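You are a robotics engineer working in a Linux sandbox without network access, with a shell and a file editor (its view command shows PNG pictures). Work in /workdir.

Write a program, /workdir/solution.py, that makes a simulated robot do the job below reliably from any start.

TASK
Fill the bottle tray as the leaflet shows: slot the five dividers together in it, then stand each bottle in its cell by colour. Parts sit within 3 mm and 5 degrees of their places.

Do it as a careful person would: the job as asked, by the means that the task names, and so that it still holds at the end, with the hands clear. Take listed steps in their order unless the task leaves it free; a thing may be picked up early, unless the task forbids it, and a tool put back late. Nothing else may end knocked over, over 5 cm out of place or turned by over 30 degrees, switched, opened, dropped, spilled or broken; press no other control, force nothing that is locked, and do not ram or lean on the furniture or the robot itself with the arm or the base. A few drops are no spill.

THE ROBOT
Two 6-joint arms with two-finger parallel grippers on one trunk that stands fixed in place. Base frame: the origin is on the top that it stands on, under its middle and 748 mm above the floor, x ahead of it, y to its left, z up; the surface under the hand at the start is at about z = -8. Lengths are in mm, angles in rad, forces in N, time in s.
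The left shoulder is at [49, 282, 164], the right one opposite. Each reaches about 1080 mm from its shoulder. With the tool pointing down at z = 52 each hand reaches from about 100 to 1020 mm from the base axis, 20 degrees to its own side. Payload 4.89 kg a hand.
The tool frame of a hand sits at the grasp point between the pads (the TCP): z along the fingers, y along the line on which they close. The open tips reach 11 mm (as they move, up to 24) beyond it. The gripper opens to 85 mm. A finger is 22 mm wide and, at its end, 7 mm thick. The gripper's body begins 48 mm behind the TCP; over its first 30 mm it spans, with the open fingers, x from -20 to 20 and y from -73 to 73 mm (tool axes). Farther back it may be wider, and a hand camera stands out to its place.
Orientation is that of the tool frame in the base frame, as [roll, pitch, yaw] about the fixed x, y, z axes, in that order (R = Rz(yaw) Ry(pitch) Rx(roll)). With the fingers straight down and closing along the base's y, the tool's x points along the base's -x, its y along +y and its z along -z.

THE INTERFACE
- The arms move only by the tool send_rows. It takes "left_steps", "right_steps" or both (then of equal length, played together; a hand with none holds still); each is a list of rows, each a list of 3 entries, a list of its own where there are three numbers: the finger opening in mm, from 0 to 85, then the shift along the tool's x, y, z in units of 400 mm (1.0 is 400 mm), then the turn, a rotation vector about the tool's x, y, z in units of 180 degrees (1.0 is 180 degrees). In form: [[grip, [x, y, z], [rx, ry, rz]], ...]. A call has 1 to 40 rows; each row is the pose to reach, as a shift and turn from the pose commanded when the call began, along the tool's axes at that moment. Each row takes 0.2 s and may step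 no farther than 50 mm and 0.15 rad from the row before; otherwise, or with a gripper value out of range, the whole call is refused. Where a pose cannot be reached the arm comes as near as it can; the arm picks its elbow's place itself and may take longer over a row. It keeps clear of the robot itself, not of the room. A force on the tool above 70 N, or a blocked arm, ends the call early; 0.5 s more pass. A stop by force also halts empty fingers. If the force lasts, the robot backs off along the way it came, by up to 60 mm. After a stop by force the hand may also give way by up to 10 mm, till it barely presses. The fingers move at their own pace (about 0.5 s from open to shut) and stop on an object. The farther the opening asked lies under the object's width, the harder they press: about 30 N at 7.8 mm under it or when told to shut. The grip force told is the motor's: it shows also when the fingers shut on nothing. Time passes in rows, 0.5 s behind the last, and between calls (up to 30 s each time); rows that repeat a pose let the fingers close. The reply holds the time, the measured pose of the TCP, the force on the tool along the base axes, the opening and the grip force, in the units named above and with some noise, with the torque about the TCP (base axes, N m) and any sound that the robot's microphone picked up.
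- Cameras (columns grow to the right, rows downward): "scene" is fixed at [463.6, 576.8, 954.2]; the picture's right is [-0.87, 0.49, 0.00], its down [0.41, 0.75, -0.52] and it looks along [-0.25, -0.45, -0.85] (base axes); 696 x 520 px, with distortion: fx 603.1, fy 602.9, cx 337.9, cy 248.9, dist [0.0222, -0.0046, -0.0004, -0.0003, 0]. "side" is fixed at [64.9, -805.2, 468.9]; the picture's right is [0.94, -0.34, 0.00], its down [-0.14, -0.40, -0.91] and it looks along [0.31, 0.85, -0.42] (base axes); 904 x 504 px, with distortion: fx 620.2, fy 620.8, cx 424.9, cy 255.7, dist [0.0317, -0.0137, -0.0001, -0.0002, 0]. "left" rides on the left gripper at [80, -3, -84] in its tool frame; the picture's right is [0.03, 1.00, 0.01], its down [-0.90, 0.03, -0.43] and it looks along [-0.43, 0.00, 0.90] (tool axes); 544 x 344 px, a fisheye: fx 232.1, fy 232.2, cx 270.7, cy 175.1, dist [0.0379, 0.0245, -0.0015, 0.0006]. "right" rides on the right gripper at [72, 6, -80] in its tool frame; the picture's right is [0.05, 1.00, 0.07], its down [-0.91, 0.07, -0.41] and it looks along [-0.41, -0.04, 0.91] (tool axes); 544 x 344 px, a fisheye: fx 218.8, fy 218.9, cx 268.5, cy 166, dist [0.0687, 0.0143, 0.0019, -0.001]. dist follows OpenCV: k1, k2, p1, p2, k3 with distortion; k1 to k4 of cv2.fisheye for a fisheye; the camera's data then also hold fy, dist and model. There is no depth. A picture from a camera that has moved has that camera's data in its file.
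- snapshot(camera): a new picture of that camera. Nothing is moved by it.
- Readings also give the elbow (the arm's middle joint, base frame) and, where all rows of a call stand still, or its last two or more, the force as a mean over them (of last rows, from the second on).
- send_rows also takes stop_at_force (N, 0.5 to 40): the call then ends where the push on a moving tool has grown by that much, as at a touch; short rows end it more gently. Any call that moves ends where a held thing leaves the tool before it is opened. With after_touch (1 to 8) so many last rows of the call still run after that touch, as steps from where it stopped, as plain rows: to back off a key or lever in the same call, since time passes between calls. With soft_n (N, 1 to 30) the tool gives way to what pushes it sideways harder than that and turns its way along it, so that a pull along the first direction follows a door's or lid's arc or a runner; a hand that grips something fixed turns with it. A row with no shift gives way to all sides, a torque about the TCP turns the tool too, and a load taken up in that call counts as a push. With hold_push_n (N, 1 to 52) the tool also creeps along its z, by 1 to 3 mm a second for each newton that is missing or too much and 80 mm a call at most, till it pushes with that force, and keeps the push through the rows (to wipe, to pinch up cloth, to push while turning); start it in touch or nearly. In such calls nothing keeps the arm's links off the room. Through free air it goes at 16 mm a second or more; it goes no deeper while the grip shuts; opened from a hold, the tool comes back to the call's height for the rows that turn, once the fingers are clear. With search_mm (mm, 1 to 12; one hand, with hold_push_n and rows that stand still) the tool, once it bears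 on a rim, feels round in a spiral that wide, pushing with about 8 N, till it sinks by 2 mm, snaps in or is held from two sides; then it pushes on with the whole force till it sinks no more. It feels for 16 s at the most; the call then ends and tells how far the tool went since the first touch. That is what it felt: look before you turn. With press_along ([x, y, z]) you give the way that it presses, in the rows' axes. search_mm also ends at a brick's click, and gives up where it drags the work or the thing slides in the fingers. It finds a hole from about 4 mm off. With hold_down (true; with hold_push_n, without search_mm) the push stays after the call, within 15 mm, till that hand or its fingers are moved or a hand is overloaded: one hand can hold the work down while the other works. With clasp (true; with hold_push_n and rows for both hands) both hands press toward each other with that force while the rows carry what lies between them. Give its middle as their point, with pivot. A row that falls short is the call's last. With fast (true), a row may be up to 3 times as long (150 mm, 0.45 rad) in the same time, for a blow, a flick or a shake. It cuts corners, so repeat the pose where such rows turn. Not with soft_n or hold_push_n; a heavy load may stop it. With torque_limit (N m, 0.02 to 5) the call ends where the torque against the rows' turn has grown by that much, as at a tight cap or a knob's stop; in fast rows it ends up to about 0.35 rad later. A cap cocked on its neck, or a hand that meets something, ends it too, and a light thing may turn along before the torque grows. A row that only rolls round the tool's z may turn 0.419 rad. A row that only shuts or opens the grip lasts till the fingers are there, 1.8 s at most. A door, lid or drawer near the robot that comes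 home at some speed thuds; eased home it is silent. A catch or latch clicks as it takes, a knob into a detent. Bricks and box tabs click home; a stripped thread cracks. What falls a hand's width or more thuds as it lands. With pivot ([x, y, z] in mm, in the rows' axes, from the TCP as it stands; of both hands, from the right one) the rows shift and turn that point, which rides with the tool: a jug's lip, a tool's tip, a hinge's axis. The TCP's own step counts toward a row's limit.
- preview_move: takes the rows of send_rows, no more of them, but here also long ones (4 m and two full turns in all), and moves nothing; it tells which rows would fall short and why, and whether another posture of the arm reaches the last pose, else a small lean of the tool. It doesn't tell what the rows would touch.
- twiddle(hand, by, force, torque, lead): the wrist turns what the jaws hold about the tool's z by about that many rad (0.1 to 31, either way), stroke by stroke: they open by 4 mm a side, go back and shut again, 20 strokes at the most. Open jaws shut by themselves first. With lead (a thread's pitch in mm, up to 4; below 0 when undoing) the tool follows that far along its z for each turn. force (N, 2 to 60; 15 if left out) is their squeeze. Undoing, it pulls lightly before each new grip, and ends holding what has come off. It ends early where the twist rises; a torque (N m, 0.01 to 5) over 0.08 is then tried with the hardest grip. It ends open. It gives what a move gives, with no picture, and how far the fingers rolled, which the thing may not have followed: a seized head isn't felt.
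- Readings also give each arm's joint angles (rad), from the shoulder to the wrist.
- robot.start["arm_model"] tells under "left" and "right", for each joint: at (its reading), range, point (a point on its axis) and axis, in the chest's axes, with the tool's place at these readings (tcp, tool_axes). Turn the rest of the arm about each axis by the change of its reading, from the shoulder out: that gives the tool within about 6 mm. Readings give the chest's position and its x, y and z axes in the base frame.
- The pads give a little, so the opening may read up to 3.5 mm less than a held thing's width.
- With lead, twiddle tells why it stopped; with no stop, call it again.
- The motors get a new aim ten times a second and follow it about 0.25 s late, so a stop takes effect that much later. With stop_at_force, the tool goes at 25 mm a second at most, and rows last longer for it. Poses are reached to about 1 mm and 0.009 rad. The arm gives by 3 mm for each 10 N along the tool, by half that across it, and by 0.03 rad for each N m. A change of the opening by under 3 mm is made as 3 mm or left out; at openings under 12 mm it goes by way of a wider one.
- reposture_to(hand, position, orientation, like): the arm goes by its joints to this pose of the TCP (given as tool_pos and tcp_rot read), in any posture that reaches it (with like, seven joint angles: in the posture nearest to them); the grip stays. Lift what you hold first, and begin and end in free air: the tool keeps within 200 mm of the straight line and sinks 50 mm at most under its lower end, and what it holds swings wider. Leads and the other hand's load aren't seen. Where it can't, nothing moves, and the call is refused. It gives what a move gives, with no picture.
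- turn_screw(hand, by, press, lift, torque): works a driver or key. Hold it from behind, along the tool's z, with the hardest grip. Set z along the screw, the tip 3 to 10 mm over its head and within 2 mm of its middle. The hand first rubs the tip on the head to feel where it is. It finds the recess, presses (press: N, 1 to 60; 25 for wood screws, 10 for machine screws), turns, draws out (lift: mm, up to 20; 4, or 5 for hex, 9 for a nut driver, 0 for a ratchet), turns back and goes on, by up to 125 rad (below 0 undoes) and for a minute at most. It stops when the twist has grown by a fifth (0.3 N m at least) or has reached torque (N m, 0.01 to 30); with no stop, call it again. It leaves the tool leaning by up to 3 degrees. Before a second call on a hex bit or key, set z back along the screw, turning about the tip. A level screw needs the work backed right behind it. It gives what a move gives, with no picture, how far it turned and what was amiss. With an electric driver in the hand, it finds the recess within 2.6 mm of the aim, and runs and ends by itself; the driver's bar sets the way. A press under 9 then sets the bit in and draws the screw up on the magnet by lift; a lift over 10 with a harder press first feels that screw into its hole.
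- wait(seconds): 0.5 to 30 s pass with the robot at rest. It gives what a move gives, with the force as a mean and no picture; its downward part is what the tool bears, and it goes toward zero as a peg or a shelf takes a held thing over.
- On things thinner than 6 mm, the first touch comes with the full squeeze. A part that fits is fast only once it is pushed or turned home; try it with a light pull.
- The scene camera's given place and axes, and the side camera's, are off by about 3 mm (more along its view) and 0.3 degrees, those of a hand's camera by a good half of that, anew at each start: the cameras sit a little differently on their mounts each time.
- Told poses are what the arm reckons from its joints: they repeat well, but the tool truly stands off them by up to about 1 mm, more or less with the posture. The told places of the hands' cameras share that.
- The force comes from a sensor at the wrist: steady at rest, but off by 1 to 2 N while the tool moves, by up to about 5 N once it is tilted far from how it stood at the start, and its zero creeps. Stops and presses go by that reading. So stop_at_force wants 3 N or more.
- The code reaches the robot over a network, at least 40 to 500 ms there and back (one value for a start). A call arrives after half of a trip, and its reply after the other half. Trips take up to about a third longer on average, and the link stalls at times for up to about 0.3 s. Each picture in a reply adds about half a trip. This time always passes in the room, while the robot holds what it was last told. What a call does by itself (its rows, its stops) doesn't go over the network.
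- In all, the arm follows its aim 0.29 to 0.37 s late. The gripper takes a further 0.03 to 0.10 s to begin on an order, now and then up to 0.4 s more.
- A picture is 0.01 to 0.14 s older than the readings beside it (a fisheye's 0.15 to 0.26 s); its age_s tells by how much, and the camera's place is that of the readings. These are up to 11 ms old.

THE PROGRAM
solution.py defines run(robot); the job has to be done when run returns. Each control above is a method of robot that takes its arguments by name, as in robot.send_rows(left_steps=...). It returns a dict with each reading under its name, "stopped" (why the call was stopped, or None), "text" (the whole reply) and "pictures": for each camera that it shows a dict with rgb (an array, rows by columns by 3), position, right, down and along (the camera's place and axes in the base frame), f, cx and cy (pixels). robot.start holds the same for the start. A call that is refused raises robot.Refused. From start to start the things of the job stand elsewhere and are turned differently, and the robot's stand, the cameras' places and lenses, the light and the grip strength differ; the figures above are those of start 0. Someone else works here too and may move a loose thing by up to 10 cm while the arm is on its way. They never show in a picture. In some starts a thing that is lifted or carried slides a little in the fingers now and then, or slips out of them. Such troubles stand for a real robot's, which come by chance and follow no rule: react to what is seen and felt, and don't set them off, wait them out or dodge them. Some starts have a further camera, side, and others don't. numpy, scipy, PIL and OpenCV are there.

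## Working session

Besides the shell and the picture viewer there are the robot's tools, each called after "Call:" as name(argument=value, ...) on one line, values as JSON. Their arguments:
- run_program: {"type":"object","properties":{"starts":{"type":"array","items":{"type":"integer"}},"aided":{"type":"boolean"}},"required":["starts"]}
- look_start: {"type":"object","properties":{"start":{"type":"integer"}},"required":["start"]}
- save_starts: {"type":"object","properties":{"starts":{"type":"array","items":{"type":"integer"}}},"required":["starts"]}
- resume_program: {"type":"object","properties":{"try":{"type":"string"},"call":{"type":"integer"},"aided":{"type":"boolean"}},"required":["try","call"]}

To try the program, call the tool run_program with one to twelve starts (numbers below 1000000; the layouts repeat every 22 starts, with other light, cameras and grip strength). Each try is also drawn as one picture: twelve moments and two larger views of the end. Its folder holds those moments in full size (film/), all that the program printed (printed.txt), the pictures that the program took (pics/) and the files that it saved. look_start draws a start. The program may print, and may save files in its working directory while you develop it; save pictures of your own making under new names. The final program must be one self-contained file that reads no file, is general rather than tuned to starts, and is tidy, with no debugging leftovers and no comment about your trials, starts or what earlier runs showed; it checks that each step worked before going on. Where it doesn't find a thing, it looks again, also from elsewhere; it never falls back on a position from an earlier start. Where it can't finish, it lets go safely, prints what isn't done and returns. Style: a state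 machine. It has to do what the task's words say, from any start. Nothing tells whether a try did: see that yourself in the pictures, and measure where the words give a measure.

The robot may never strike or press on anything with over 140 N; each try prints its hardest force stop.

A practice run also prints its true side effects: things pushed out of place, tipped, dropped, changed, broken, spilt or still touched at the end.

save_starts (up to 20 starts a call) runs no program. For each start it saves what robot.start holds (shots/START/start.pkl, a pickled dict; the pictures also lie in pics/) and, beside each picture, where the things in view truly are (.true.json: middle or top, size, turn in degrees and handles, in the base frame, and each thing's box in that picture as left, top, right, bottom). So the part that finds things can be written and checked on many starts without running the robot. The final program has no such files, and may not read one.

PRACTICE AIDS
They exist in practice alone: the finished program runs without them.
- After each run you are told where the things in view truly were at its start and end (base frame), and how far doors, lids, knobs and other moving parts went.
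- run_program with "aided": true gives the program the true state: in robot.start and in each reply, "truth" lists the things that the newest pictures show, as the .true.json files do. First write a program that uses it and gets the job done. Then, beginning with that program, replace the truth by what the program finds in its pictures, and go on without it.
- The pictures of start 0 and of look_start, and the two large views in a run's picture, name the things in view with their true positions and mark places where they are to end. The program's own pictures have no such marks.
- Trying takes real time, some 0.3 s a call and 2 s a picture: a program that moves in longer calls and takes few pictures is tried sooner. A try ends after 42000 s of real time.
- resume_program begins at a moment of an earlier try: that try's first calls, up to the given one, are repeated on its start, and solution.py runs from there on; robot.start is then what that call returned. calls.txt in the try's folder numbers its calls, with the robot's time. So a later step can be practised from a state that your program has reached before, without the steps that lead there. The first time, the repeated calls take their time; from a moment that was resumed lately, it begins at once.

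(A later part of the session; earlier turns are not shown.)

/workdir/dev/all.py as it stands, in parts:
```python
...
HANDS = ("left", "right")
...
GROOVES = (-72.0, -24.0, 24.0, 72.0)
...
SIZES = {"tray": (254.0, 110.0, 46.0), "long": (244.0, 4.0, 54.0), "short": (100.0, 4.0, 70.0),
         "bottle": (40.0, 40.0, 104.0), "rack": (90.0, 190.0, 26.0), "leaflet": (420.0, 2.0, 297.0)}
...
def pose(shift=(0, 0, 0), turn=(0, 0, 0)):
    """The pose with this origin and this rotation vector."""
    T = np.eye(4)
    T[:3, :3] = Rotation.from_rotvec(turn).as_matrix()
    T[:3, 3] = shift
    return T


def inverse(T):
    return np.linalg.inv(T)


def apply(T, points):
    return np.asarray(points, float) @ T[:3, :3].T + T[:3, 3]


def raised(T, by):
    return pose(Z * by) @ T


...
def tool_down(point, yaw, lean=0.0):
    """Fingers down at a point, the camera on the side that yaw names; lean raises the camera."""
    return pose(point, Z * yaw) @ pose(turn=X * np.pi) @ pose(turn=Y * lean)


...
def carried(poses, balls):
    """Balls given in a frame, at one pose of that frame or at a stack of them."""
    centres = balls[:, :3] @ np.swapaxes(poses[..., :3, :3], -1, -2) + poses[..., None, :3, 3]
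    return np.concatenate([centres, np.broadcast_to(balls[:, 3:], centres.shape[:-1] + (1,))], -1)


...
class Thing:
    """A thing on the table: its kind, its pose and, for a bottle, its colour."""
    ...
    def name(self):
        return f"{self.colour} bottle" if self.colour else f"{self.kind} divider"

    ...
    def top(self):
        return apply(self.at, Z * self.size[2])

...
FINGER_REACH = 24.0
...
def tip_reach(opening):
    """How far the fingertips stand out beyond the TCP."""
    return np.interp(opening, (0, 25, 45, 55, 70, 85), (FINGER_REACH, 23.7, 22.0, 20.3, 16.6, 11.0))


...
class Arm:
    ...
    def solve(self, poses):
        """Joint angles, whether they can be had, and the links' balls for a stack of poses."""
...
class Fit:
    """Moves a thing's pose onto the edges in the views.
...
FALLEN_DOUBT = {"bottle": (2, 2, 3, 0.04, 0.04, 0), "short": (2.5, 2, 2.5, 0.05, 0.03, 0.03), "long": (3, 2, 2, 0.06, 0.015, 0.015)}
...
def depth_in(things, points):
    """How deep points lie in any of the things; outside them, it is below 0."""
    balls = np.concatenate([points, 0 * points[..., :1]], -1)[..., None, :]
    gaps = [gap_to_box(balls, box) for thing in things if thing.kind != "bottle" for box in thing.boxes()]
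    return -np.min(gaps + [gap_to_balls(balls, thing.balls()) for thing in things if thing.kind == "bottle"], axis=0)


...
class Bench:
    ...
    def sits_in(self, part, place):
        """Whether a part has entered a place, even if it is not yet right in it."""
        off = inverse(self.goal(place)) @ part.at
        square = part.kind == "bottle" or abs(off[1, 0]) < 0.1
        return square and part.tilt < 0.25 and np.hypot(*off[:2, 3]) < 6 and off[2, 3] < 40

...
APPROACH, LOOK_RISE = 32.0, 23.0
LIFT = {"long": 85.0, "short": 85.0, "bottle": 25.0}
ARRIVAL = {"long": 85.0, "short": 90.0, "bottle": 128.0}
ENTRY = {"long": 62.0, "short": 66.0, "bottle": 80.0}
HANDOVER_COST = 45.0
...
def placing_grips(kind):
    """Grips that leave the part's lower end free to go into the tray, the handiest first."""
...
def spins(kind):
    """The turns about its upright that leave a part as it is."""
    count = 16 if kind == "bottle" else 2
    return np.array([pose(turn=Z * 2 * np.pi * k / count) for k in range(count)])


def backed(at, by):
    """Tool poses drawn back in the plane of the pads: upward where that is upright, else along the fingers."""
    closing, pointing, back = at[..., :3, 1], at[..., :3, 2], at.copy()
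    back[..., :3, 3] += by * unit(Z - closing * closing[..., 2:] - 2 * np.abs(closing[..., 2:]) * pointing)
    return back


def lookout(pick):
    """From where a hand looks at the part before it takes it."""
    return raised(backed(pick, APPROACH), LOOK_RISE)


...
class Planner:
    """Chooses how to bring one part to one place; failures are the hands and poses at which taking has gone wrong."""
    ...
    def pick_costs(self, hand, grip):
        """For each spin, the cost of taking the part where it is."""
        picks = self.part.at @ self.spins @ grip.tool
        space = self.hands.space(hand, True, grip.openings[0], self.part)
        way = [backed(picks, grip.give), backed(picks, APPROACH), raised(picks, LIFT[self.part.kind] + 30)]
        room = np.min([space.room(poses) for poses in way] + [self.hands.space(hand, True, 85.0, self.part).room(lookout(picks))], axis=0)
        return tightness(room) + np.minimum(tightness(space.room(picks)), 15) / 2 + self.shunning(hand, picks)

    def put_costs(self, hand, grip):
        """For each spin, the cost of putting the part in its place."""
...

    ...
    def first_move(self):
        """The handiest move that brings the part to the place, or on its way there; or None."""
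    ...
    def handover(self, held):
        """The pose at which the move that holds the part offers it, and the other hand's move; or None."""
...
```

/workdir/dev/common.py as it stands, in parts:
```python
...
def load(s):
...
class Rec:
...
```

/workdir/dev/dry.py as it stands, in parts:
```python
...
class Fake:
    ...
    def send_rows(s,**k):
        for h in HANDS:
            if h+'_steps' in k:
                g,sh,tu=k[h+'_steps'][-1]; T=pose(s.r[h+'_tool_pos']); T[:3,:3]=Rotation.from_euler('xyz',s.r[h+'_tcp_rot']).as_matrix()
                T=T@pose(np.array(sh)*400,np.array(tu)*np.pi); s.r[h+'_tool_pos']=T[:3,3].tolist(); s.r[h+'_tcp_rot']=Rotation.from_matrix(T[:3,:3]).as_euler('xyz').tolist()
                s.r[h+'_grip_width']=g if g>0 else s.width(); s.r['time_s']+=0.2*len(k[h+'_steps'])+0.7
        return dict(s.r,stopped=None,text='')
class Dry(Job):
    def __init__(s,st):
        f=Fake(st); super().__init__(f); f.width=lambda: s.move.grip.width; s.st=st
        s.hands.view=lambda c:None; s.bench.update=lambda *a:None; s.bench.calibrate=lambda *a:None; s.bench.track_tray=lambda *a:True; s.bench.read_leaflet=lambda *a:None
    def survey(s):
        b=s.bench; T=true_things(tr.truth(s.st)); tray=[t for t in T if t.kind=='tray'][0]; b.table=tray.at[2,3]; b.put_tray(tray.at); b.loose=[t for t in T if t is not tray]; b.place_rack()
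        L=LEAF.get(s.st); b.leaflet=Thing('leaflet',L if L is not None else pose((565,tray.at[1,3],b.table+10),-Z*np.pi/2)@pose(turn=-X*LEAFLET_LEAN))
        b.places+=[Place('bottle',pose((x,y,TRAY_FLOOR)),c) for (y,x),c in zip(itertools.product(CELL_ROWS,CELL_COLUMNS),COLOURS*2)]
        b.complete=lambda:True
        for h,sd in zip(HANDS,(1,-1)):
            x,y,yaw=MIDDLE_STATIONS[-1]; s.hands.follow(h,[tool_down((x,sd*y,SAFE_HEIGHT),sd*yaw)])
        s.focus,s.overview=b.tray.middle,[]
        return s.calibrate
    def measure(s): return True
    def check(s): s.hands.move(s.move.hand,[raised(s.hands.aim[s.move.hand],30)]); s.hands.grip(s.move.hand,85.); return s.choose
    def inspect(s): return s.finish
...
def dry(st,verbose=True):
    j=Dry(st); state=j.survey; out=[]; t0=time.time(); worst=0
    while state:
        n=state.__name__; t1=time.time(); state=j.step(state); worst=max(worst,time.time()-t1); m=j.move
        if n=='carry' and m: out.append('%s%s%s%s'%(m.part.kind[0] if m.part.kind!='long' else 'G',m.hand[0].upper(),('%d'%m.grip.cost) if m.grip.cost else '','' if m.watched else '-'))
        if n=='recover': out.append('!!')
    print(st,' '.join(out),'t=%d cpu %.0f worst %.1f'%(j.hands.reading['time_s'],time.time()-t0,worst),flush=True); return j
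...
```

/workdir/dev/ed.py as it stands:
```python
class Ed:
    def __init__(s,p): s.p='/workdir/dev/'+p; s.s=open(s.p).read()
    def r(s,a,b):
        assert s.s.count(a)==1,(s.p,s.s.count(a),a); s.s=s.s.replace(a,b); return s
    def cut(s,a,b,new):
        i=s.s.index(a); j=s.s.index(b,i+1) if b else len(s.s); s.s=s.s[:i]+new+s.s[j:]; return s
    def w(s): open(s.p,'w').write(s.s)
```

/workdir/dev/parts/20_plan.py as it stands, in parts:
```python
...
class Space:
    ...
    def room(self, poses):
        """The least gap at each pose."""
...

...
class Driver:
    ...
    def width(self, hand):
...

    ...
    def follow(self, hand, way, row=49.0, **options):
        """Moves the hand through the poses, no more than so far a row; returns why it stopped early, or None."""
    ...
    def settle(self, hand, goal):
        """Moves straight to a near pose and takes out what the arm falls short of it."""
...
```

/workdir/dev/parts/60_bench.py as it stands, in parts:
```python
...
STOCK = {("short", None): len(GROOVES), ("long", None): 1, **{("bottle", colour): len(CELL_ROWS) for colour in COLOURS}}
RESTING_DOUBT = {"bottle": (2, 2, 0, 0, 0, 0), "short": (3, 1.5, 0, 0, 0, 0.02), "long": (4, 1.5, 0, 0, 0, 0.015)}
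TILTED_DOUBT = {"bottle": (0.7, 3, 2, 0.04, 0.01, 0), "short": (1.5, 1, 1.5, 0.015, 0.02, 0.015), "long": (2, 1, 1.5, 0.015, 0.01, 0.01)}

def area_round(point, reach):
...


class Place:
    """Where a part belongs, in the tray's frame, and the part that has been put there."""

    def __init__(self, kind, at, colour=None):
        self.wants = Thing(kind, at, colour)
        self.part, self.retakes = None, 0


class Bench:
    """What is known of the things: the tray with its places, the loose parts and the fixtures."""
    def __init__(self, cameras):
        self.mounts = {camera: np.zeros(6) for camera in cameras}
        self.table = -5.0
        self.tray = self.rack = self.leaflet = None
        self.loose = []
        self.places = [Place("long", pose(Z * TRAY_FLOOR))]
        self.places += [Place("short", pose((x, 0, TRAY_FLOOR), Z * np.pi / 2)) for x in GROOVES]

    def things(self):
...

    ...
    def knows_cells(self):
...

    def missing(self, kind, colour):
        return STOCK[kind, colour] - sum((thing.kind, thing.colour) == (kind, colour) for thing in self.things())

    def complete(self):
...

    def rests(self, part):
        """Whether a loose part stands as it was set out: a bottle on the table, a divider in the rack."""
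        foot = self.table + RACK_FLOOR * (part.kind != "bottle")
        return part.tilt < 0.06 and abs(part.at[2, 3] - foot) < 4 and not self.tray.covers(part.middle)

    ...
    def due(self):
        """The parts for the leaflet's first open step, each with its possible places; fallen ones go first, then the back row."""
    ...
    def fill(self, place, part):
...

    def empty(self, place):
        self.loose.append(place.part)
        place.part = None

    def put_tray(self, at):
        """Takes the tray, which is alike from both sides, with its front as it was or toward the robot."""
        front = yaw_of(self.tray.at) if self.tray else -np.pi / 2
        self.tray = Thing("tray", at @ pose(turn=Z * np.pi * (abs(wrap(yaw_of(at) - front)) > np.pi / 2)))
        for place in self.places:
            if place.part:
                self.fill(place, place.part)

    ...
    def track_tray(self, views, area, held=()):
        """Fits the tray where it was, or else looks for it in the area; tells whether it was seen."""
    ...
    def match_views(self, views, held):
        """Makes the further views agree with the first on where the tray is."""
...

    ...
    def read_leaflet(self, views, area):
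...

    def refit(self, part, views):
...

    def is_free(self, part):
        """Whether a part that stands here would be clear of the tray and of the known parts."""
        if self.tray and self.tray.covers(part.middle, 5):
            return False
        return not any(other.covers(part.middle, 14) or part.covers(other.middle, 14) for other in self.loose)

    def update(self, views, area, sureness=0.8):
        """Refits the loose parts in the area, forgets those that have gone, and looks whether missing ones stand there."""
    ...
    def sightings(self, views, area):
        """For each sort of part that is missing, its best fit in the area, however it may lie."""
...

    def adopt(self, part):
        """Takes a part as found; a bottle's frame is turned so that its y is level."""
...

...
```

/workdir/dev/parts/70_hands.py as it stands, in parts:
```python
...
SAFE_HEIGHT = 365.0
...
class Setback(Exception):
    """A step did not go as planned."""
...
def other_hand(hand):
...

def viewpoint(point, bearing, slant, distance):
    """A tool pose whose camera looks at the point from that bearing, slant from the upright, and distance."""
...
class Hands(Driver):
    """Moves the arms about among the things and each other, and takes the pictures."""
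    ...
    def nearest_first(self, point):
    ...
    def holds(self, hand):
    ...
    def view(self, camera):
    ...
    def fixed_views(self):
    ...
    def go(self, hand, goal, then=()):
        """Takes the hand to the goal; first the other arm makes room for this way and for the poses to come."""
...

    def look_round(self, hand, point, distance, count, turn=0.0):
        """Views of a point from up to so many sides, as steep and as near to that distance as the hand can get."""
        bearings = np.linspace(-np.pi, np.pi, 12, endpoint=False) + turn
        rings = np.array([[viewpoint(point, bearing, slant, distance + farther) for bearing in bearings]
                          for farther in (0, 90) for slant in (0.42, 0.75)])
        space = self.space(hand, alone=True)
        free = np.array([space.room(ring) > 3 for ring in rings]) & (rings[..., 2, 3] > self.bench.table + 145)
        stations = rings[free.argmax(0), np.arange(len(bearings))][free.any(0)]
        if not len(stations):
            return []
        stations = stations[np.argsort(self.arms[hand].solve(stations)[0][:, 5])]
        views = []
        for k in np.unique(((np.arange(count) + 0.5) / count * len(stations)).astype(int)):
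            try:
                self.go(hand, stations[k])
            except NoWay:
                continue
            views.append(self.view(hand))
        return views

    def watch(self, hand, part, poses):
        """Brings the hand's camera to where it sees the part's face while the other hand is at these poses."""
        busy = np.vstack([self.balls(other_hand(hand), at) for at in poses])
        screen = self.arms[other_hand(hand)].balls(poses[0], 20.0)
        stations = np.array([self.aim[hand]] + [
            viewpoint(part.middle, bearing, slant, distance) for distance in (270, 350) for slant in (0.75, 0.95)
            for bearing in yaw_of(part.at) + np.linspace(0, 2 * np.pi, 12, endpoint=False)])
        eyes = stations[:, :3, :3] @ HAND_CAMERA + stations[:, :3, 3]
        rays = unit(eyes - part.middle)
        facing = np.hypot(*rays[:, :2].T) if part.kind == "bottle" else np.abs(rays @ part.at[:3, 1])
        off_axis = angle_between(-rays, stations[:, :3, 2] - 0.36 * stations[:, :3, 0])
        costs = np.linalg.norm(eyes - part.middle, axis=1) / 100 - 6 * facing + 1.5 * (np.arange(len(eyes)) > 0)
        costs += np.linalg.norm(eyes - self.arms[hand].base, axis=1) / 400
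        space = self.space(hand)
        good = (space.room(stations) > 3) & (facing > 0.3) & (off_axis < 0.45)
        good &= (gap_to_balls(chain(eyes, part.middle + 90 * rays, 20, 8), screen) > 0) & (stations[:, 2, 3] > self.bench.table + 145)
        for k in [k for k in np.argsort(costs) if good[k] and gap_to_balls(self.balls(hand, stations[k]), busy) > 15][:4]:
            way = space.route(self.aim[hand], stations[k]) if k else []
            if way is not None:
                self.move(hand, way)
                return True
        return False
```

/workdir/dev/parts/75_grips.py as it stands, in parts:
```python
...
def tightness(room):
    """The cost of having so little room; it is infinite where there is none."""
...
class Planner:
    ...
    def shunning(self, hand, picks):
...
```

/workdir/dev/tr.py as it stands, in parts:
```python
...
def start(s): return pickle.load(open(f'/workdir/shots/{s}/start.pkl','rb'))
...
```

```bash
cd /workdir/dev; python - <<'E'
from ed import Ed
Ed('parts/60_bench.py').r('''        if len(shorts) == len(GROOVES) and np.ptp([part.middle @ shorts[0].at[:3, :2] for part in shorts], axis=0).sum() < 120:''','''        if len(shorts) == len(GROOVES) and np.ptp([part.middle @ shorts[0].at[:3, 0] for part in shorts]) < 12:''').w()
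E
cat > parts/80_job.py <<'E'


# ---------------------------------------------------------------------------- the job

TOUCH = 6.0
PUSH = {"long": 6.0, "short": 10.0, "bottle": 6.0}
PRESS = 14.0
HELD_DOUBT = {"bottle": (1.5, 0.4, 3, 0.004, 0.03, 0), "short": (2, 0.5, 4, 0.005, 0.04, 0.005),
              "long": (2, 0.5, 4, 0.005, 0.03, 0.005)}
NUDGES = [(0, 0), (0, 0), (1.5, 0), (-1.5, 0), (0, 1.5), (0, -1.5), (3, 0), (-3, 0), (0, 3), (0, -3)]
SLIPS = [pose((x, 0, z), Y * pitch) for x in (0, 9, -9, 18, -18) for z in (0, -7) for pitch in (0, 0.1, -0.1)]
OFF_CENTRE = 1.9
MOST_SETBACKS, MOST_SEARCHES, MOST_RETAKES, MOST_HANDOVERS = 24, 4, 3, 4
MIDDLE_STATIONS = [(330, 50, 1.57), (490, 150, 3.14), (320, 240, 3.14), (440, 215, 2.2)]
SIDE_STATIONS = [(330, 740, -1.57), (200, 890, -1.57), (390, 940, -2.4), (280, 1090, -1.57), (330, 1120, 3.14)]


class Job:
    """The state machine: each state is a method that returns the next state, or None at the end."""

    def __init__(self, robot):
        self.bench = Bench(robot.start["pictures"])
        self.hands = Hands(robot, self.bench)
        self.scene = robot.start["pictures"]["scene"]
        self.area = self.focus = self.move = self.stuck = None
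        self.views, self.leads, self.failures = [], [], []
        self.searches = self.setbacks = self.handovers = 0

    def run(self):
        state = self.survey
        while state:
            state = self.step(state)

    def step(self, state):
        try:
            return state()
        except (Setback, self.hands.robot.Refused) as setback:
            print(f"{state.__name__}: {setback}")
            self.setbacks += 1
            if state in (self.give_up, self.finish):
                return self.finish if state == self.give_up else None
            return self.recover if self.setbacks < MOST_SETBACKS else self.give_up

    # ---- finding the things

    def overview(self):
        """Views of the area from high up."""
        hands, middle, views = self.hands, self.area[:, 1].mean(), []
        for hand, side in zip(HANDS, (1, -1)):
            for x, y, yaw in MIDDLE_STATIONS if middle == 0 else SIDE_STATIONS if middle * side > 0 else []:
                views += hands.look_from(hand, tool_down((x, side * y, SAFE_HEIGHT), side * yaw))
        return views

    def survey(self):
        """Looks over the bench, first where the scene camera points, till the tray is found."""
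        bench, hands = self.bench, self.hands
        for hand in HANDS:
            hands.move(hand, [raised(hands.at(hand), max(SAFE_HEIGHT - hands.at(hand)[2, 3], 0))])
        eye, along = np.array(self.scene["position"]), np.array(self.scene["along"])
        aim = eye[1] - eye[2] * along[1] / along[2]
        for middle in sorted((0, 1100, -1100), key=lambda y: abs(y - aim)):
            self.area = np.array([(-60, middle - 640), (760, middle + 640)])
            self.views = self.overview() + hands.fixed_views()
            if bench.track_tray(self.views, self.area):
                bench.calibrate(self.views)
                bench.read_leaflet(self.views, self.area)
                bench.update(self.views, self.area, sureness=0.55)
                self.focus = bench.tray.middle
                return self.calibrate
        return self.finish

    def calibrate(self):
        """Looks at the tray from close by, to learn how the cameras sit."""
        for hand in reversed(HANDS):
            self.views += self.hands.look_round(self.bench.tray.top, 225, 3, hand)
        self.bench.calibrate(self.views)
        return self.choose

    def search(self):
        """Looks for what is missing: first round the spot of the last trouble, then all over the bench."""
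        bench, hands = self.bench, self.hands
        self.searches += 1
        if self.searches > MOST_SEARCHES:
            bench.write_off()
            return self.choose if bench.complete() else self.finish
        views = hands.look_round(self.focus, 230 + 45 * self.searches, 4, turn=self.searches)
        area = area_round(self.focus, 260)
        if self.searches > 1:
            views, area = views + self.overview(), self.area
        views += hands.fixed_views()
        bench.track_tray(views, area)
        bench.read_leaflet(views, self.area)
        bench.update(views, area)
        fits = [fit for tile in tiles(area) for fit in bench.sightings(views, tile)]
        self.leads = [fit.thing for fit in sorted(fits, key=lambda fit: -fit.merit)[:4] if fit.merit > 0.3]
        return self.examine

    def examine(self):
        """Looks closely at each spot where a missing part seems to lie."""
        bench = self.bench
        self.leads = [lead for lead in self.leads if bench.missing(lead.kind, lead.colour)]
        if not self.leads:
            return self.choose
        point = self.leads.pop(0).middle
        views = self.hands.look_round(point, 230, 5)
        for fit in bench.sightings(views, area_round(point, 170)):
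            if fit.merit > 0.55:
                bench.adopt(fit.thing)
        return self.examine

    def recover(self):
        """Frees the hands that hold nothing; then goes on with a part that is still held, or searches."""
        bench, hands, move = self.bench, self.hands, self.move
        if not bench.tray:
            return self.survey
        if not move:
            return self.search
        if hands.holds(move.hand):
            return self.release if move.engaged else self.carry
        if not hands.load[move.hand]:
            self.failures.append((move.hand, move.pick))
        hands.load[move.hand], self.move = None, move.giver if hands.load[other_hand(move.hand)] else None
        self.focus = np.append(hands.at(move.hand)[:2, 3], bench.table + 40)
        bench.doubt(move.part)
        hands.follow(move.hand, [lookout(hands.aim[move.hand])], row=20.0)
        hands.grip(move.hand, 85.0)
        return self.recover

    # ---- taking a part

    def choose(self):
        """Picks the next part, its place and a move; of parts that are equally due, those by the arms' bases go first."""
        bench, hands = self.bench, self.hands
        self.move = self.stuck = None
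        if not bench.complete():
            return self.search
        self.searches = self.handovers = 0
        bench.loose.sort(key=lambda part: min(np.linalg.norm(part.middle - arm.base) for arm in hands.arms.values()))
        for part, places in bench.due():
            planners = [Planner(hands, part, place, self.failures) for place in places]
            for move in filter(None, (planner.first_move() for planner in planners)):
                self.move = min(move, self.move or move, key=lambda move: move.cost)
                if move.cost < HANDOVER_COST:
                    break
            if self.move and (bench.rests(part) or self.move.cost < 2.5 * HANDOVER_COST):
                return self.approach
            if not bench.rests(part):
                self.move, self.stuck = None, planners[0]
                return self.drag
        return self.inspect

    def drag(self):
        """Drags a fallen part that no grip can take toward free room, under the shut fingertips."""
        hands, part, plan = self.hands, self.stuck.part, self.stuck.drag()
        self.focus = part.middle
        if plan:
            hand, touch, shift = plan
            hands.go(hand, raised(touch, 70), then=[touch])
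            hands.grip(hand, 0.0)
            hands.follow(hand, [raised(touch, -15)], row=4.0, stop_at_force=TOUCH)
            hands.follow(hand, [raised(hands.aim[hand], -2.5)])
            hands.follow(hand, [pose(shift) @ hands.aim[hand]], row=4.0, stop_at_force=PRESS)
            hands.move(hand, [raised(hands.aim[hand], 70)])
            hands.grip(hand, 85.0)
        self.failures.clear()
        self.bench.doubt(part)
        raise Setback(f"no grip could take the {part.name} as it lay")

    def approach(self):
        """Goes to above the part and looks whether it is still there."""
        bench, hands, move = self.bench, self.hands, self.move
        self.focus = move.part.middle
        hands.go(move.hand, lookout(move.pick), then=[move.pick])
        views, area = [hands.view(move.hand)], area_round(self.focus, 150)
        if move.engaged:
            bench.track_tray(views, area)
        bench.update(views, area)
        if move.part not in bench.loose and not bench.complete():
            raise Setback(f"the {move.part.name} is not where it was")
        if move.part in bench.loose and bench.complete() and np.linalg.norm(move.part.middle - self.focus) < 6:
            return self.grasp
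        return self.choose

    def grasp(self):
        """Feels down to the part and shuts the fingers on it."""
        hands, move = self.hands, self.move
        hand, grip = move.hand, move.grip
        hands.opening[hand] = grip.openings[0]
        hands.move(hand, [hands.aim[hand], backed(move.pick, APPROACH)])
        hands.settle(hand, backed(move.pick, APPROACH))
        hold = move.pick
        if hands.follow(hand, [move.pick], row=4.0, stop_at_force=TOUCH):
            short = np.linalg.norm((hands.at(hand) - move.pick)[:3, 3])
            if short > grip.give + 1:
                raise Setback("the fingers met something on their way to the part")
            hold = backed(move.pick, short) @ pose(0.8 * Z * (tip_reach(grip.openings[0]) - tip_reach(grip.width)))
            hands.settle(hand, hold)
        if abs(hands.grip(hand, max(grip.width - 30, 0.0)) - grip.width) > 3:
            hands.grip(hand, grip.openings[0])
            raise Setback("the fingers did not shut on the part as they should")
        hands.load[hand] = Thing(move.part.kind, inverse(hold) @ move.part.at @ move.spin)
        if move.giver:
            return self.take_over
        self.bench.loose.remove(move.part)
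        return self.insert if move.engaged else self.lift

    def lift(self):
        """Draws the part out along its own upright, unless it lies, and raises it."""
        hands, move, part = self.hands, self.move, self.move.part
        drawn = pose(20 * (part.at[:3, 2] if part.tilt < 1.1 else Z)) @ hands.aim[move.hand]
        rise = LIFT[part.kind] if self.bench.rests(part) else max(LIFT.values())
        hands.move(move.hand, [drawn, raised(drawn, rise - 20)], row=15.0)
        return self.carry

    def hand_over(self):
        """Holds the part out to the other hand, which comes and looks how it sits."""
        hands, held = self.hands, self.move
        self.handovers += 1
        plan = Planner(hands, held.part, held.place, self.failures).handover(held)
        if not plan or self.handovers > MOST_HANDOVERS + self.setbacks:
            return self.put_down
        offer, self.move = plan
        held.part.at = offer @ hands.load[held.hand].at
        hands.go(held.hand, offer)
        hands.go(self.move.hand, lookout(self.move.pick))
        self.fit_held(held, [hands.view(hand) for hand in HANDS], FALLEN_DOUBT[held.part.kind])
        return self.grasp

    def take_over(self):
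        """The giving hand lets go and draws back."""
        hands, giver = self.hands, self.move.giver
        hands.grip(giver.hand, giver.grip.openings[1])
        hands.load[giver.hand] = None
        hands.move(giver.hand, [hands.aim[giver.hand] @ pose(-60 * Z)], row=20.0)
        hands.grip(giver.hand, 85.0)
        return self.carry

    # ---- putting it in its place

    def seat(self):
        """The tool's pose with the part at its goal."""
        move = self.move
        nudge = pose((*NUDGES[move.tries], 0))
        return self.bench.goal(move.place) @ move.end_spin @ nudge @ inverse(self.hands.load[move.hand].at)

    def height(self):
        """How far the held part is above its seat."""
        return self.hands.at(self.move.hand)[2, 3] - self.seat()[2, 3]

    def carry(self):
        """Takes the part to above its place, and the other hand to where it can watch."""
        hands, move = self.hands, self.move
        if move.end_spin is None:
            return self.hand_over
        seat = self.seat()
        arrival, entry = raised(seat, ARRIVAL[move.part.kind]), raised(seat, ENTRY[move.part.kind])
        hands.go(move.hand, arrival, then=[seat])
        move.part.at = entry @ hands.load[move.hand].at
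        move.watched = hands.watch(other_hand(move.hand), move.part, [entry, arrival, seat])
        return self.align

    def fit_held(self, move, views, doubt):
        """Finds how the part sits in the fingers of the move's hand; it may have slid in them."""
        hands, hand, part = self.hands, move.hand, move.part
        if not hands.holds(hand):
            raise Setback("the part has slipped out")
        part.at = hands.at(hand) @ hands.load[hand].at
        pivot, fits = pose(move.grip.point), []
        for slip in SLIPS:
            guess = Thing(part.kind, part.at @ pivot @ slip @ inverse(pivot), part.colour)
            fits.append(Fit(guess, views, self.bench.things(), doubt, move.grip.point, reach=12))
            if fits[0].support > 0.65 and fits[0].end_support > 0.55:
                break
        best = max(fits, key=lambda fit: 2 * fit.support + fit.end_support + 0.3 * (fit is fits[0]))
        if best.holds(0.5):
            part.at = best.thing.at
            hands.load[hand].at = inverse(hands.at(hand)) @ part.at

    def measure(self):
        """Looks where the tray is and how the part sits in the fingers."""
        bench, hands, move = self.bench, self.hands, self.move
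        hand, part = move.hand, move.part
        views = [hands.view(hand)] + ([hands.view(other_hand(hand))] if move.watched else hands.fixed_views())
        part.at = hands.at(hand) @ hands.load[hand].at
        if not bench.track_tray(views, area_round(bench.tray.middle, 260), [part]):
            raise Setback("the tray is not to be seen")
        bench.match_views(views, [part])
        self.fit_held(move, views, HELD_DOUBT[part.kind])

    def align(self):
        """Brings the part right over its place, till a new look asks for next to no change."""
        hands, hand = self.hands, self.move.hand
        for _ in range(4):
            self.measure()
            entry = raised(self.seat(), self.move.entry)
            miss = entry[:3, 3] - hands.at(hand)[:3, 3]
            if np.linalg.norm(miss[:2]) > 30:
                raise Setback("the tray has been moved")
            if np.linalg.norm(miss) < 4:
                break
            hands.move(hand, [raised(entry, max(-miss[2], 0)), entry], row=15.0)
        return self.insert

    def insert(self):
        """Lowers the part till it bears; where that is short of its seat, backs off to look and try again."""
        hands, move, kind = self.hands, self.move, self.move.part.kind
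        hands.settle(move.hand, raised(self.seat(), move.entry))
        hands.follow(move.hand, [raised(hands.aim[move.hand], -self.height() - 6)], row=3.0, stop_at_force=PUSH[kind])
        if not hands.holds(move.hand):
            raise Setback("the part has slipped out")
        if self.height() < 8:
            return self.release
        if move.tries + 1 == len(NUDGES):
            return self.release if move.engaged else self.put_down
        move.tries += 1
        if kind == "short" and self.height() < SIZES["long"][2] - 5:
            move.entry = self.height() + 2
        hands.move(move.hand, [raised(hands.aim[move.hand], move.entry - self.height())], row=10.0)
        return self.align

    def release(self):
        hands, move = self.hands, self.move
        hands.grip(move.hand, move.grip.openings[1])
        hands.load[move.hand] = None
        self.bench.fill(move.place, move.part)
        hands.move(move.hand, [raised(hands.aim[move.hand], 40)], row=20.0)
        return self.press if move.part.kind == "short" else self.check

    def press(self):
        """Presses a short divider home at its middle, with the shut fingers."""
        hands, move = self.hands, self.move
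        hands.grip(move.hand, 0.0)
        at = hands.aim[move.hand]
        tip = apply(at, (-10 * np.clip(10 * at[2, 0], -1, 1), 3, FINGER_REACH))
        home = pose(move.part.top - tip) @ at
        hands.move(move.hand, [raised(home, tip[2] - move.part.top[2])])
        hands.follow(move.hand, [raised(home, -10)], row=3.0, stop_at_force=PRESS)
        hands.move(move.hand, [raised(home, 15)])
        return self.check

    def check(self):
        """Looks whether the part sits in its place."""
        hands, move = self.hands, self.move
        hands.move(move.hand, [raised(hands.aim[move.hand], 30)])
        hands.grip(move.hand, 85.0)
        self.focus = move.part.middle
        self.bench.verify([move.place], [hands.view(move.hand)], OFF_CENTRE)
        return self.choose

    # ---- ending

    def inspect(self):
        """Looks at the tray from several sides, to see that all has stayed in place."""
        bench = self.bench
        self.focus = bench.tray.middle
        views = self.hands.look_round(bench.tray.top + 30 * Z, 225, 3)
        return self.finish if bench.verify(bench.places, views, OFF_CENTRE + 0.5) else self.choose

    def set_down(self):
        """Lowers what a hand holds onto a free spot of the table, or else where it is, and lets go of it."""
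        hands = self.hands
        for hand in filter(hands.holds, HANDS):
            balls = carried(hands.aim[hand], hands.load[hand].balls())
            foot = np.append(balls[:, :2].mean(0), (balls[:, 2] - balls[:, 3]).min())
            goals = [pose(spot + 20 * Z - foot) @ hands.aim[hand] for spot in self.bench.free_spots()]
            for goal in itertools.islice(itertools.compress(goals, hands.space(hand, True).room(goals) > 8), 3):
                if hands.try_go(hand, goal):
                    break
            hands.follow(hand, [raised(hands.aim[hand], self.bench.table - hands.aim[hand][2, 3])], row=4.0, stop_at_force=TOUCH)
            hands.grip(hand, min(hands.width(hand) + 14, 85.0))
            hands.load[hand], self.focus = None, hands.at(hand)[:3, 3]
            hands.move(hand, [backed(hands.aim[hand], 70)], row=20.0)
            hands.grip(hand, 85.0)
        self.move = None

    def put_down(self):
        """Puts down a part that cannot be brought to its place as it is held, to take it anew."""
        part = self.move.part
        self.set_down()
        raise Setback(f"the {part.name} had to be put down")

    def give_up(self):
        self.set_down()
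        return self.finish

    def finish(self):
        """Tells what is not done, and takes the hands clear."""
        bench, hands = self.bench, self.hands
        undone = [place.wants.name for place in bench.places if not place.part] + ["the bottles"] * (not bench.knows_cells())
        print("Not in place: " + ", ".join(undone) if undone else "The tray is filled.")
        for hand in HANDS:
            hands.follow(hand, [raised(hands.aim[hand], max(250 - hands.aim[hand][2, 3], 0))])


def run(robot):
    Job(robot).run()
E
python - <<'E'
from ed import Ed
e=Ed('parts/70_hands.py')
e.cut('    def look_round','    def watch','''    def try_go(self, hand, goal):
        try:
            self.go(hand, goal)
        except NoWay:
            return False
        return True

    def look_from(self, hand, station):
        """The view from that pose, in a list that is empty if the hand cannot get there."""
        return [self.view(hand)] if self.try_go(hand, station) else []

    def stations(self, hand, point, distance, turn):
        """Poses round a point for the hand to look from, as steep and as near to that distance as it can get."""
        bearings = np.linspace(-np.pi, np.pi, 12, endpoint=False) + turn
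        rings = np.array([[viewpoint(point, bearing, slant, distance + farther) for bearing in bearings]
                          for farther in (0, 90) for slant in (0.42, 0.75)])
        space = self.space(hand, alone=True)
        free = np.array([space.room(ring) > 3 for ring in rings]) & (rings[..., 2, 3] > self.bench.table + 145)
        stations = rings[free.argmax(0), np.arange(len(bearings))][free.any(0)]
        return stations[np.argsort(self.arms[hand].solve(stations)[0][:, 5])]

    def look_round(self, point, distance, count, hand=None, turn=0.0):
        """Views of a point from up to so many sides, by that hand or else by the one that gets farthest round it."""
        choices = [(each, self.stations(each, point, distance, turn)) for each in self.nearest_first(point) if hand in (each, None)]
        hand, stations = max(choices, key=lambda choice: len(choice[1]))
        chosen = np.unique(((np.arange(count) + 0.5) / count * len(stations)).astype(int))[:len(stations)]
        return [view for station in stations[chosen] for view in self.look_from(hand, station)]

''').w()
e=Ed('parts/60_bench.py')
e.r('''

class Place:''','''

def tiles(area):
    """Overlapping pieces of an area, each small enough to search for a fallen part."""
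    counts = np.ceil((area[1] - area[0] - 120) / 401).astype(int)
    step = (area[1] - area[0] - 120) / counts
    return [(area[0] + step * index, area[0] + step * index + step + 120) for index in np.ndindex(*counts)]


class Place:''')
e.r('''        self.loose = []
''','''        self.stock, self.loose = dict(STOCK), []
''').r('return STOCK[kind, colour] - sum','return self.stock[kind, colour] - sum')
e.r('''    def rests(self''','''    def write_off(self):
        """Goes on without the parts that cannot be found."""
        self.stock = {sort: count - self.missing(*sort) for sort, count in self.stock.items()}

    def rests(self''')
e.cut('    def empty(','    def put_tray','''    def doubt(self, part):
        """Forgets a fallen part that may have been touched, so that it is looked for anew."""
        if part in self.loose and not self.rests(part):
            self.loose.remove(part)

''')
e.r('''    def is_free(''','''    def verify(self, places, views, off_centre):
        """Empties the places whose part is not seen there, or is a bottle too far off centre; tells whether all was well."""
        self.track_tray(views, area_round(self.tray.middle, 260))
        filled = [place for place in places if place.part and place.retakes < MOST_RETAKES]
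        for place in filled:
            part, fit = place.part, self.refit(place.part, views)
            astray = fit.holds() and part.kind == "bottle" and np.hypot(*fit.state[:2]) > off_centre
            if astray or fit.count >= 30 and fit.support < 0.4:
                place.part, place.retakes = None, place.retakes + 1
                self.loose += [part] * bool(astray)
            else:
                part.at = fit.start
        return all(place.part for place in filled)

    def is_free(''').r('TILTED_DOUBT = ','MOST_RETAKES = 3\nTILTED_DOUBT = ').w()
Ed('parts/80_job.py').r('MOST_SETBACKS, MOST_SEARCHES, MOST_RETAKES, MOST_HANDOVERS = 24, 4, 3, 4','MOST_SETBACKS, MOST_SEARCHES, MOST_HANDOVERS = 24, 4, 4').w()
Ed('dry.py').r('s.focus,s.overview=b.tray.middle,[]','s.focus=b.tray.middle').r("def measure(s): return True","def measure(s): return True\n    def fit_held(s,*a): pass").r("s.r[h+'_grip_width']=g if g>0 else s.width()","s.r[h+'_grip_width']=s.width(h,g)").r("f.width=lambda: s.move.grip.width","f.width=lambda h,g: max([g]+[m.grip.width for m in (s.move,s.move and s.move.giver) if m and m.hand==h])").r("s.bench.update=lambda *a:None","s.bench.update=lambda *a,**k:None").r("if n=='carry' and m:","if n=='drag': out.append('DRAG')\n        if n=='carry' and m:").w()
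E
(python dry.py 0 1 2 3 4 5 6 7 8 10 > d1.txt 2>&1 &  python dry.py 11 12 13 14 15 16 17 18 41 20 21 > d2.txt 2>&1; wait); cat d1.txt d2.txt
```

```text
The tray is filled.
0 GR sL6 sR sL sL bL bR bR bR bR bR bL bR bR bR t=513 cpu 5 worst 0.4
The tray is filled.
1 GL sL sL sL sL bR6 bR bR bR bR bR bR bR bR- bR t=551 cpu 7 worst 1.7
The tray is filled.
2 GL sL sL sL sL bL bR6 bR bR bR bR bR bR bR bL t=503 cpu 8 worst 2.3
The tray is filled.
3 GL sR sL sL sL bR6 bR bR bR bR bR bR bR bR bL t=499 cpu 4 worst 0.3
The tray is filled.
4 GL sL sL sL sL bR6 bR bR bR bR bR bL bR bR bL t=558 cpu 4 worst 0.4
approach: there is no free way
The tray is filled.
5 GL !! !! sL18 sL11 sL sL bR6 bR bR bR bR bR bR bR bR bR t=524 cpu 6 worst 1.1
approach: there is no free way
The tray is filled.
6 GL sL sL sL sL !! !! bR16 bR bR bR bR bR bR bR bR bR t=520 cpu 6 worst 0.7
The tray is filled.
7 GL sL sL sL sL bR11 bR bR bR bR bR bR bR bR bR t=531 cpu 6 worst 0.8
The tray is filled.
8 GL sL sL sL sL bL bR bR bR bR bR bR bR bR bL t=517 cpu 4 worst 0.4
The tray is filled.
10 GL sL sL sL sL bR bR bR bR bL bR bR bR bR bR t=538 cpu 5 worst 0.5
The tray is filled.
11 GL sR sL sL sL bR6 bR bR bR bR bR bR bR bL bR t=506 cpu 4 worst 0.3
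Not in place: yellow bottle
12 GL sL sL sL sL bR bR bR bR bR bR bR bR bR t=492 cpu 6 worst 0.9
The tray is filled.
13 GL sL sL sL sL bL bL bR bR bR bR bR bR bR bR t=493 cpu 4 worst 0.4
The tray is filled.
14 GL sL sL sL sL bR bR bR bR bR bR bR bR bR bR t=529 cpu 4 worst 0.4
The tray is filled.
15 GL sL sL sL sL bR bR bR bR bR bR bR bR bR bR t=516 cpu 4 worst 0.4
The tray is filled.
16 GL sL sL6 sL sL bR6 bR bR- bR bR bR bR bR bR bR t=583 cpu 16 worst 1.8
The tray is filled.
17 GL sL sL sL sL bR6 bR bR bR bR bR bR bR bR bR t=502 cpu 4 worst 0.5
The tray is filled.
18 GL sR sR sL sL bR bR bR bR bR bR bR bR bR bR t=502 cpu 5 worst 0.8
The tray is filled.
41 GR sL11 sR sL sL bR bR bR bR bR bR bR bR bR- bL t=520 cpu 7 worst 1.5
The tray is filled.
20 GL sL6 sL sL sL bR6 bR6 bR bR bR bR bR bR bR bR t=494 cpu 4 worst 0.3
The tray is filled.
21 GL sL sL sL sL bR6 bR bR bR bR bR bR bR bR bR t=502 cpu 5 worst 0.9
```

```bash
cd /workdir/dev; python - <<'E'
from ed import Ed
e=Ed('parts/80_job.py')
e.r('''        hands.go(move.hand, lookout(move.pick), then=[move.pick])
''','''        cramped = hands.space(move.hand, True, 85.0).room([lookout(move.pick)])[0] < 0
        hands.opening[move.hand] = move.grip.openings[0] if cramped else 85.0
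        if not hands.try_go(move.hand, lookout(move.pick), then=[move.pick]):
            self.failures.append((move.hand, move.pick))
            return self.choose
''').r('hands.grip(hand, max(grip.width - 30, 0.0))','hands.grip(hand, 0.0)')
e.r('''            if self.move and (bench.rests(part) or self.move.cost < 2.5 * HANDOVER_COST):
                return self.approach
            if not bench.rests(part):
                self.move, self.stuck = None, planners[0]
                return self.drag
''','''            if self.move and self.move.cost < MOST_COST:
                return self.approach
            self.move, self.stuck = None, planners[0]
            if not bench.rests(part):
                return self.drag
''').r('self.move = self.stuck = None\n        if not','self.move = None\n        if not').w()
Ed('parts/75_grips.py').r('HANDOVER_COST = 45.0','HANDOVER_COST, MOST_COST = 45.0, 125.0').r('''        room = np.min([space.room(poses) for poses in way] + [self.hands.space(hand, True, 85.0, self.part).room(lookout(picks))], axis=0)
        return tightness(room) + np.minimum(tightness(space.room(picks)), 15) / 2 + self.shunning(hand, picks)
''','''        wishes = [space.room(picks), self.hands.space(hand, True, 85.0, self.part).room(lookout(picks))]
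        costs = tightness(np.min([space.room(poses) for poses in way], axis=0)) + self.shunning(hand, picks)
        return costs + sum(np.minimum(tightness(room), 15) for room in wishes) / 3
''').w()
Ed('parts/70_hands.py').r('''    def try_go(self, hand, goal):
        try:
            self.go(hand, goal)''','''    def try_go(self, hand, goal, then=()):
        try:
            self.go(hand, goal, then)''').w()
Ed('parts/60_bench.py').r('''    def update(self''','''    def free_spots(self):
        """Spots on the table round the tray, the freest first."""
        spots = np.array([(x, self.tray.middle[1] + y, self.table) for x in range(160, 480, 40) for y in range(-400, 401, 40)])
        return spots[np.argsort(depth_in(self.things(), spots + 20 * Z))][:40]

    def update(self''').w()
E
python dry.py 5 6 12 16 2
```

```text
The tray is filled.
5 GL sL18 sL11 sL sL bR6 bR bR bR bR bR bR bR bR bR t=522 cpu 6 worst 1.2
The tray is filled.
6 GL sL sL sL sL bR16 bR bR bR bR bR bR bR bR bR t=517 cpu 6 worst 0.6
Not in place: yellow bottle
12 GL sL sL sL sL bR bR bR bR bR bR bR bR bR t=492 cpu 6 worst 0.9
The tray is filled.
16 GL sL sL6 sL sL bR6 bR bR- bR bR bR bR bR bR bR t=583 cpu 17 worst 1.8
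The tray is filled.
2 GL sL sL sL sL bR11 bR6 bR bR bR bR bR bR bR bL t=507 cpu 9 worst 2.5
```

```bash
cd /workdir/dev; cat > t7.py <<'E'
from dry import *
j=dry(12); b=j.bench; H=j.hands; part,places=b.due()[0]; print(part.middle,len(j.failures),[(h,a[:3,3]) for h,a in j.failures[:3]])
P=Planner(H,part,places[0],[])
for g in placing_grips('bottle'):
    picks=part.at@P.spins@g.tool; sp=H.space('right',True,48,part)
    print(g.cost,P.pick_costs('right',g).min(),P.put_costs('right',g).min(),[sp.room(w).max().round(1) for w in (picks,backed(picks,4),backed(picks,32),backed(picks,55))])
E
python t7.py
```

```text
Not in place: yellow bottle
12 GL sL sL sL sL bR bR bR bR bR bR bR bR bR t=492 cpu 6 worst 0.9Traceback (most recent call last):
  File "/workdir/dev/t7.py", line 2, in <module>
    j=dry(12); b=j.bench; H=j.hands; part,places=b.due()[0]; print(part.middle,len(j.failures),[(h,a[:3,3]) for h,a in j.failures[:3]])
                                                 ~~~~~~~^^^
IndexError: list index out of range
```

```bash
cd /workdir/dev; python - <<'E'
from ed import Ed
Ed('t_fall.py').r("    if F: prev[n].append(F[0].thing)","    if F: prev[n].append(F[0].thing); pickle.dump((F[0].thing.kind,F[0].thing.at,F[0].thing.colour),open(f'/tmp/fall_{i}.pkl','wb'))").r("F[:4]))","F[:2]))").w()
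E
(python t_fall.py "range(22)" > d1.txt 2>&1 & python t_fall.py "range(22,44)" > d2.txt 2>&1; wait); cat d1.txt d2.txt | paste - -
cat > t_relay.py <<'E'
from dry import *
import os
C=pickle.load(open('cases.pkl','rb')); R={}
def setup(i):
    n,a,b_,t=C[i]
    if n not in R: R.clear(); R[n]=Rec(n)
    x=R[n].shots[a]; st=int(n.split('start')[1])%22; j=Dry(41 if st==19 else st); j.survey(); b=j.bench; T=R[n].things(a)
    b.table=x['table']; b.tray=T[0]; b.rack=T[1]; b.leaflet=T[2]; rest=T[3:]
    for p,f in zip(b.places,x['placed']):
        if f: p.part=rest.pop(0)
    b.loose=rest; part=Thing(*pickle.load(open(f'/tmp/fall_{i}.pkl','rb'))); b.adopt(part)
    for h in HANDS: j.hands.follow(h,[x['at'][h]])
    def due():
        P=[p for p in b.places if not p.part and p.wants.name==part.name]
        return [(part,[p for p in P if b.sits_in(part,p)] or P)] if part in b.loose else []
    b.due=due; j.finish=lambda:None
    return j,part
if __name__=='__main__':
  for i in eval(sys.argv[1]):
    if not os.path.exists(f'/tmp/fall_{i}.pkl'): continue
    j,part=setup(i); state=j.choose; out=[]; t0=time.time(); head='%d %s %d'%(i,part.name[:6],np.degrees(part.tilt))
    while state:
        n=state.__name__; state=j.step(state); m=j.move
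        if n=='grasp': out.append('%s w%d p%s l%.1f c%.0f'%(m.hand[0].upper(),m.grip.width,m.grip.point[::2].astype(int),np.arctan2(m.grip.tool[0,2],-m.grip.tool[2,2]) if m.grip.width<50 else np.arcsin(m.grip.tool[0,2]),m.cost))
        if n in('drag','put_down'): out.append(n+str(n=='drag' and bool(j.stuck.drag())))
    print(head,' > '.join(out),'cpu %.0f'%(time.time()-t0),'F%d'%len(j.failures) if j.failures else '',flush=True)
E
(python t_relay.py "range(22)" > d1.txt 2>&1 & python t_relay.py "range(22,44)" > d2.txt 2>&1; wait); cat d1.txt d2.txt
```

```text
0 red bo 90 4s 0.88/356 e1 t90 | 0.88/356 e1 t90 | 0.88/356 e1 t90 | 0.88/356 e1 t90	1 green  90 4s 0.86/344 e1 t92 | 0.86/343 e1 t91 | 0.86/343 e1 t91 | 0.86/338 e1 t91
2 long d 24 3s 0.94/815 e1 t23 | 0.83/512 e1 t156 | 0.83/501 e4 t156 | 0.77/810 e9 t5	3 short  90 2s 0.98/422 e1 t89 | 0.82/426 e2 t86 | 0.49/274 e146 t101 | 0.48/264 e146 t79
4 short  0 2s 0.93/507 e1 t0 | 0.88/378 e1 t180 | 0.65/450 e13 t22 | 0.69/169 e115 t41	5 short  90 2s 0.96/378 e2 t88 | 0.95/375 e2 t91 | 0.79/214 e144 t117 | 0.75/163 e75 t153
6 short  117 2s 0.96/431 e1 t119 | 0.87/422 e2 t61 | 0.82/205 e220 t116 | 0.77/199 e220 t64	7 green  90 3s 0.82/355 e2 t93 | 0.82/355 e2 t93 | 0.31/350 e13 t70 | 0.26/360 e6 t86
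8 green  90 4s 0.81/392 e1 t92 | 0.81/392 e1 t92 | 0.60/392 e3 t83 | 0.49/350 e4 t108	9 yellow 63 3s 0.94/355 e1 t63 | 0.77/376 e1 t61 | 0.40/340 e15 t4 | 0.36/300 e18 t167
10 red bo 90 4s 0.83/293 e1 t90 | 0.83/295 e1 t90 | 0.83/294 e1 t90 | 0.52/348 e29 t99	11 short  46 3s 0.95/411 e3 t46 | 0.89/402 e3 t46 | 0.86/411 e3 t134 | 0.74/286 e171 t37
12 short  5 2s 0.87/198 e3 t5 | 0.87/197 e3 t5 | 0.94/126 e3 t175 | 0.76/279 e169 t38	13 white  1 4s 0.81/350 e15 t1 | 0.40/410 e46 t100 | 0.37/352 e42 t80 | 0.36/408 e44 t90
14 green  99 3s 0.79/366 e1 t100 | 0.79/366 e1 t100 | 0.79/366 e1 t100 | 0.79/368 e1 t100	15 green  90 3s 0.79/335 e1 t92 | 0.79/331 e1 t92 | 0.79/335 e1 t92 | 0.79/335 e1 t92
16 yellow 90 3s 0.86/376 e1 t90 | 0.55/337 e4 t107 | 0.52/368 e30 t91 | 0.43/323 e138 t90	17 blue b 90 4s 0.90/380 e0 t90 | 0.90/380 e0 t90 | 0.90/380 e0 t90 | 0.89/380 e0 t90
18 long d 7 3s 0.94/904 e3 t8 | 0.93/904 e3 t8 | 0.87/819 e8 t9 | 0.80/855 e5 t0	19 short  90 2s 0.94/401 e1 t89 | 0.93/405 e3 t91 | 0.52/266 e181 t83 | 0.46/446 e191 t1
20 short  96 2s 0.98/365 e1 t100 | 0.85/363 e1 t80 | 0.61/158 e150 t171 | 0.55/203 e112 t161	21 short  78 2s 0.90/363 e2 t73 | 0.74/362 e2 t107 | 0.62/317 e82 t161 | 0.58/404 e84 t19
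22 yellow 90 3s 0.85/262 e2 t90 | 0.85/262 e3 t90 | 0.85/262 e2 t90 | 0.84/262 e3 t90	23 yellow 90 4s 0.88/374 e2 t90 | 0.88/374 e2 t90 | 0.88/372 e2 t91 | 0.88/374 e2 t90
24 white  0 4s 0.80/318 e3 t0 | 0.80/318 e3 t0 | 0.41/200 e16 t179 | 0.33/323 e167 t92	25 blue b 90 4s 0.87/350 e3 t91 | 0.87/350 e3 t91 | 0.87/350 e3 t91 | 0.87/350 e2 t91
26 white  90 3s 0.84/365 e2 t90 | 0.84/365 e2 t90 | 0.84/365 e2 t90 | 0.84/365 e2 t90	27 green  90 3s 0.78/374 e3 t91 | 0.78/360 e3 t92 | 0.78/360 e3 t92 | 0.77/360 e3 t93
28 green  90 4s 0.70/304 e3 t92 | 0.70/306 e3 t92 | 0.70/291 e2 t94 | 0.64/310 e3 t87	29 red bo 90 2s 0.76/33 e197 t107 | 0.37/252 e132 t144 | 0.68/31 e203 t97 | 0.67/27 e204 t86
30 short  13 2s 0.93/494 e1 t13 | 0.79/351 e5 t169 | 0.59/244 e104 t88 | 0.57/242 e110 t91	31 short  90 2s 0.99/379 e2 t93 | 0.88/376 e2 t87 | 0.67/271 e140 t14 | 0.65/279 e92 t166
32 short  107 2s 0.78/415 e2 t107 | 0.76/406 e1 t110 | 0.74/403 e1 t70 | 0.76/165 e92 t167	33 short  90 2s 0.98/435 e2 t93 | 0.87/428 e2 t87 | 0.55/217 e62 t166 | 0.45/333 e85 t1
34 blue b 90 4s 0.87/378 e2 t90 | 0.86/378 e2 t90 | 0.86/378 e2 t90 | 0.86/378 e2 t90	35 white  90 4s 0.89/345 e2 t87 | 0.89/345 e2 t87 | 0.89/345 e2 t87 | 0.87/339 e1 t90
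36 yellow 90 3s 0.89/352 e1 t90 | 0.51/365 e30 t91 | 0.42/238 e107 t89 | 0.40/251 e86 t92	37 green  90 3s 0.44/358 e29 t94 | 0.39/354 e27 t97 | 0.37/388 e28 t87 | 0.30/338 e29 t115
38 blue b 65 4s 0.88/353 e2 t65 | 0.87/353 e2 t66 | 0.87/353 e2 t65 | 0.53/329 e8 t78	39 red bo 90 3s 0.84/280 e2 t90 | 0.84/280 e2 t90 | 0.84/280 e2 t90 | 0.84/280 e2 t90
40 green  0 3s 0.78/237 e2 t0 | 0.78/234 e3 t0 | 0.77/237 e2 t0 | 0.77/237 e2 t0	41 yellow 90 3s 0.84/311 e1 t90 | 0.84/312 e1 t90 | 0.84/312 e1 t90 | 0.84/312 e1 t90
42 white  90 3s 0.83/339 e1 t90 | 0.82/339 e1 t90 | 0.82/339 e1 t90 | 0.82/339 e1 t90	43 white  90 3s 0.83/265 e2 t88 | 0.83/265 e2 t88 | 0.82/265 e2 t88 | 0.70/252 e2 t91Traceback (most recent call last):
  File "<stdin>", line 2, in <module>
  File "/workdir/dev/ed.py", line 4, in r
    assert s.s.count(a)==1,(s.p,s.s.count(a),a); s.s=s.s.replace(a,b); return s
           ^^^^^^^^^^^^^^^
AssertionError: ('/workdir/dev/t_fall.py', 0, 'F[:4]))')
```

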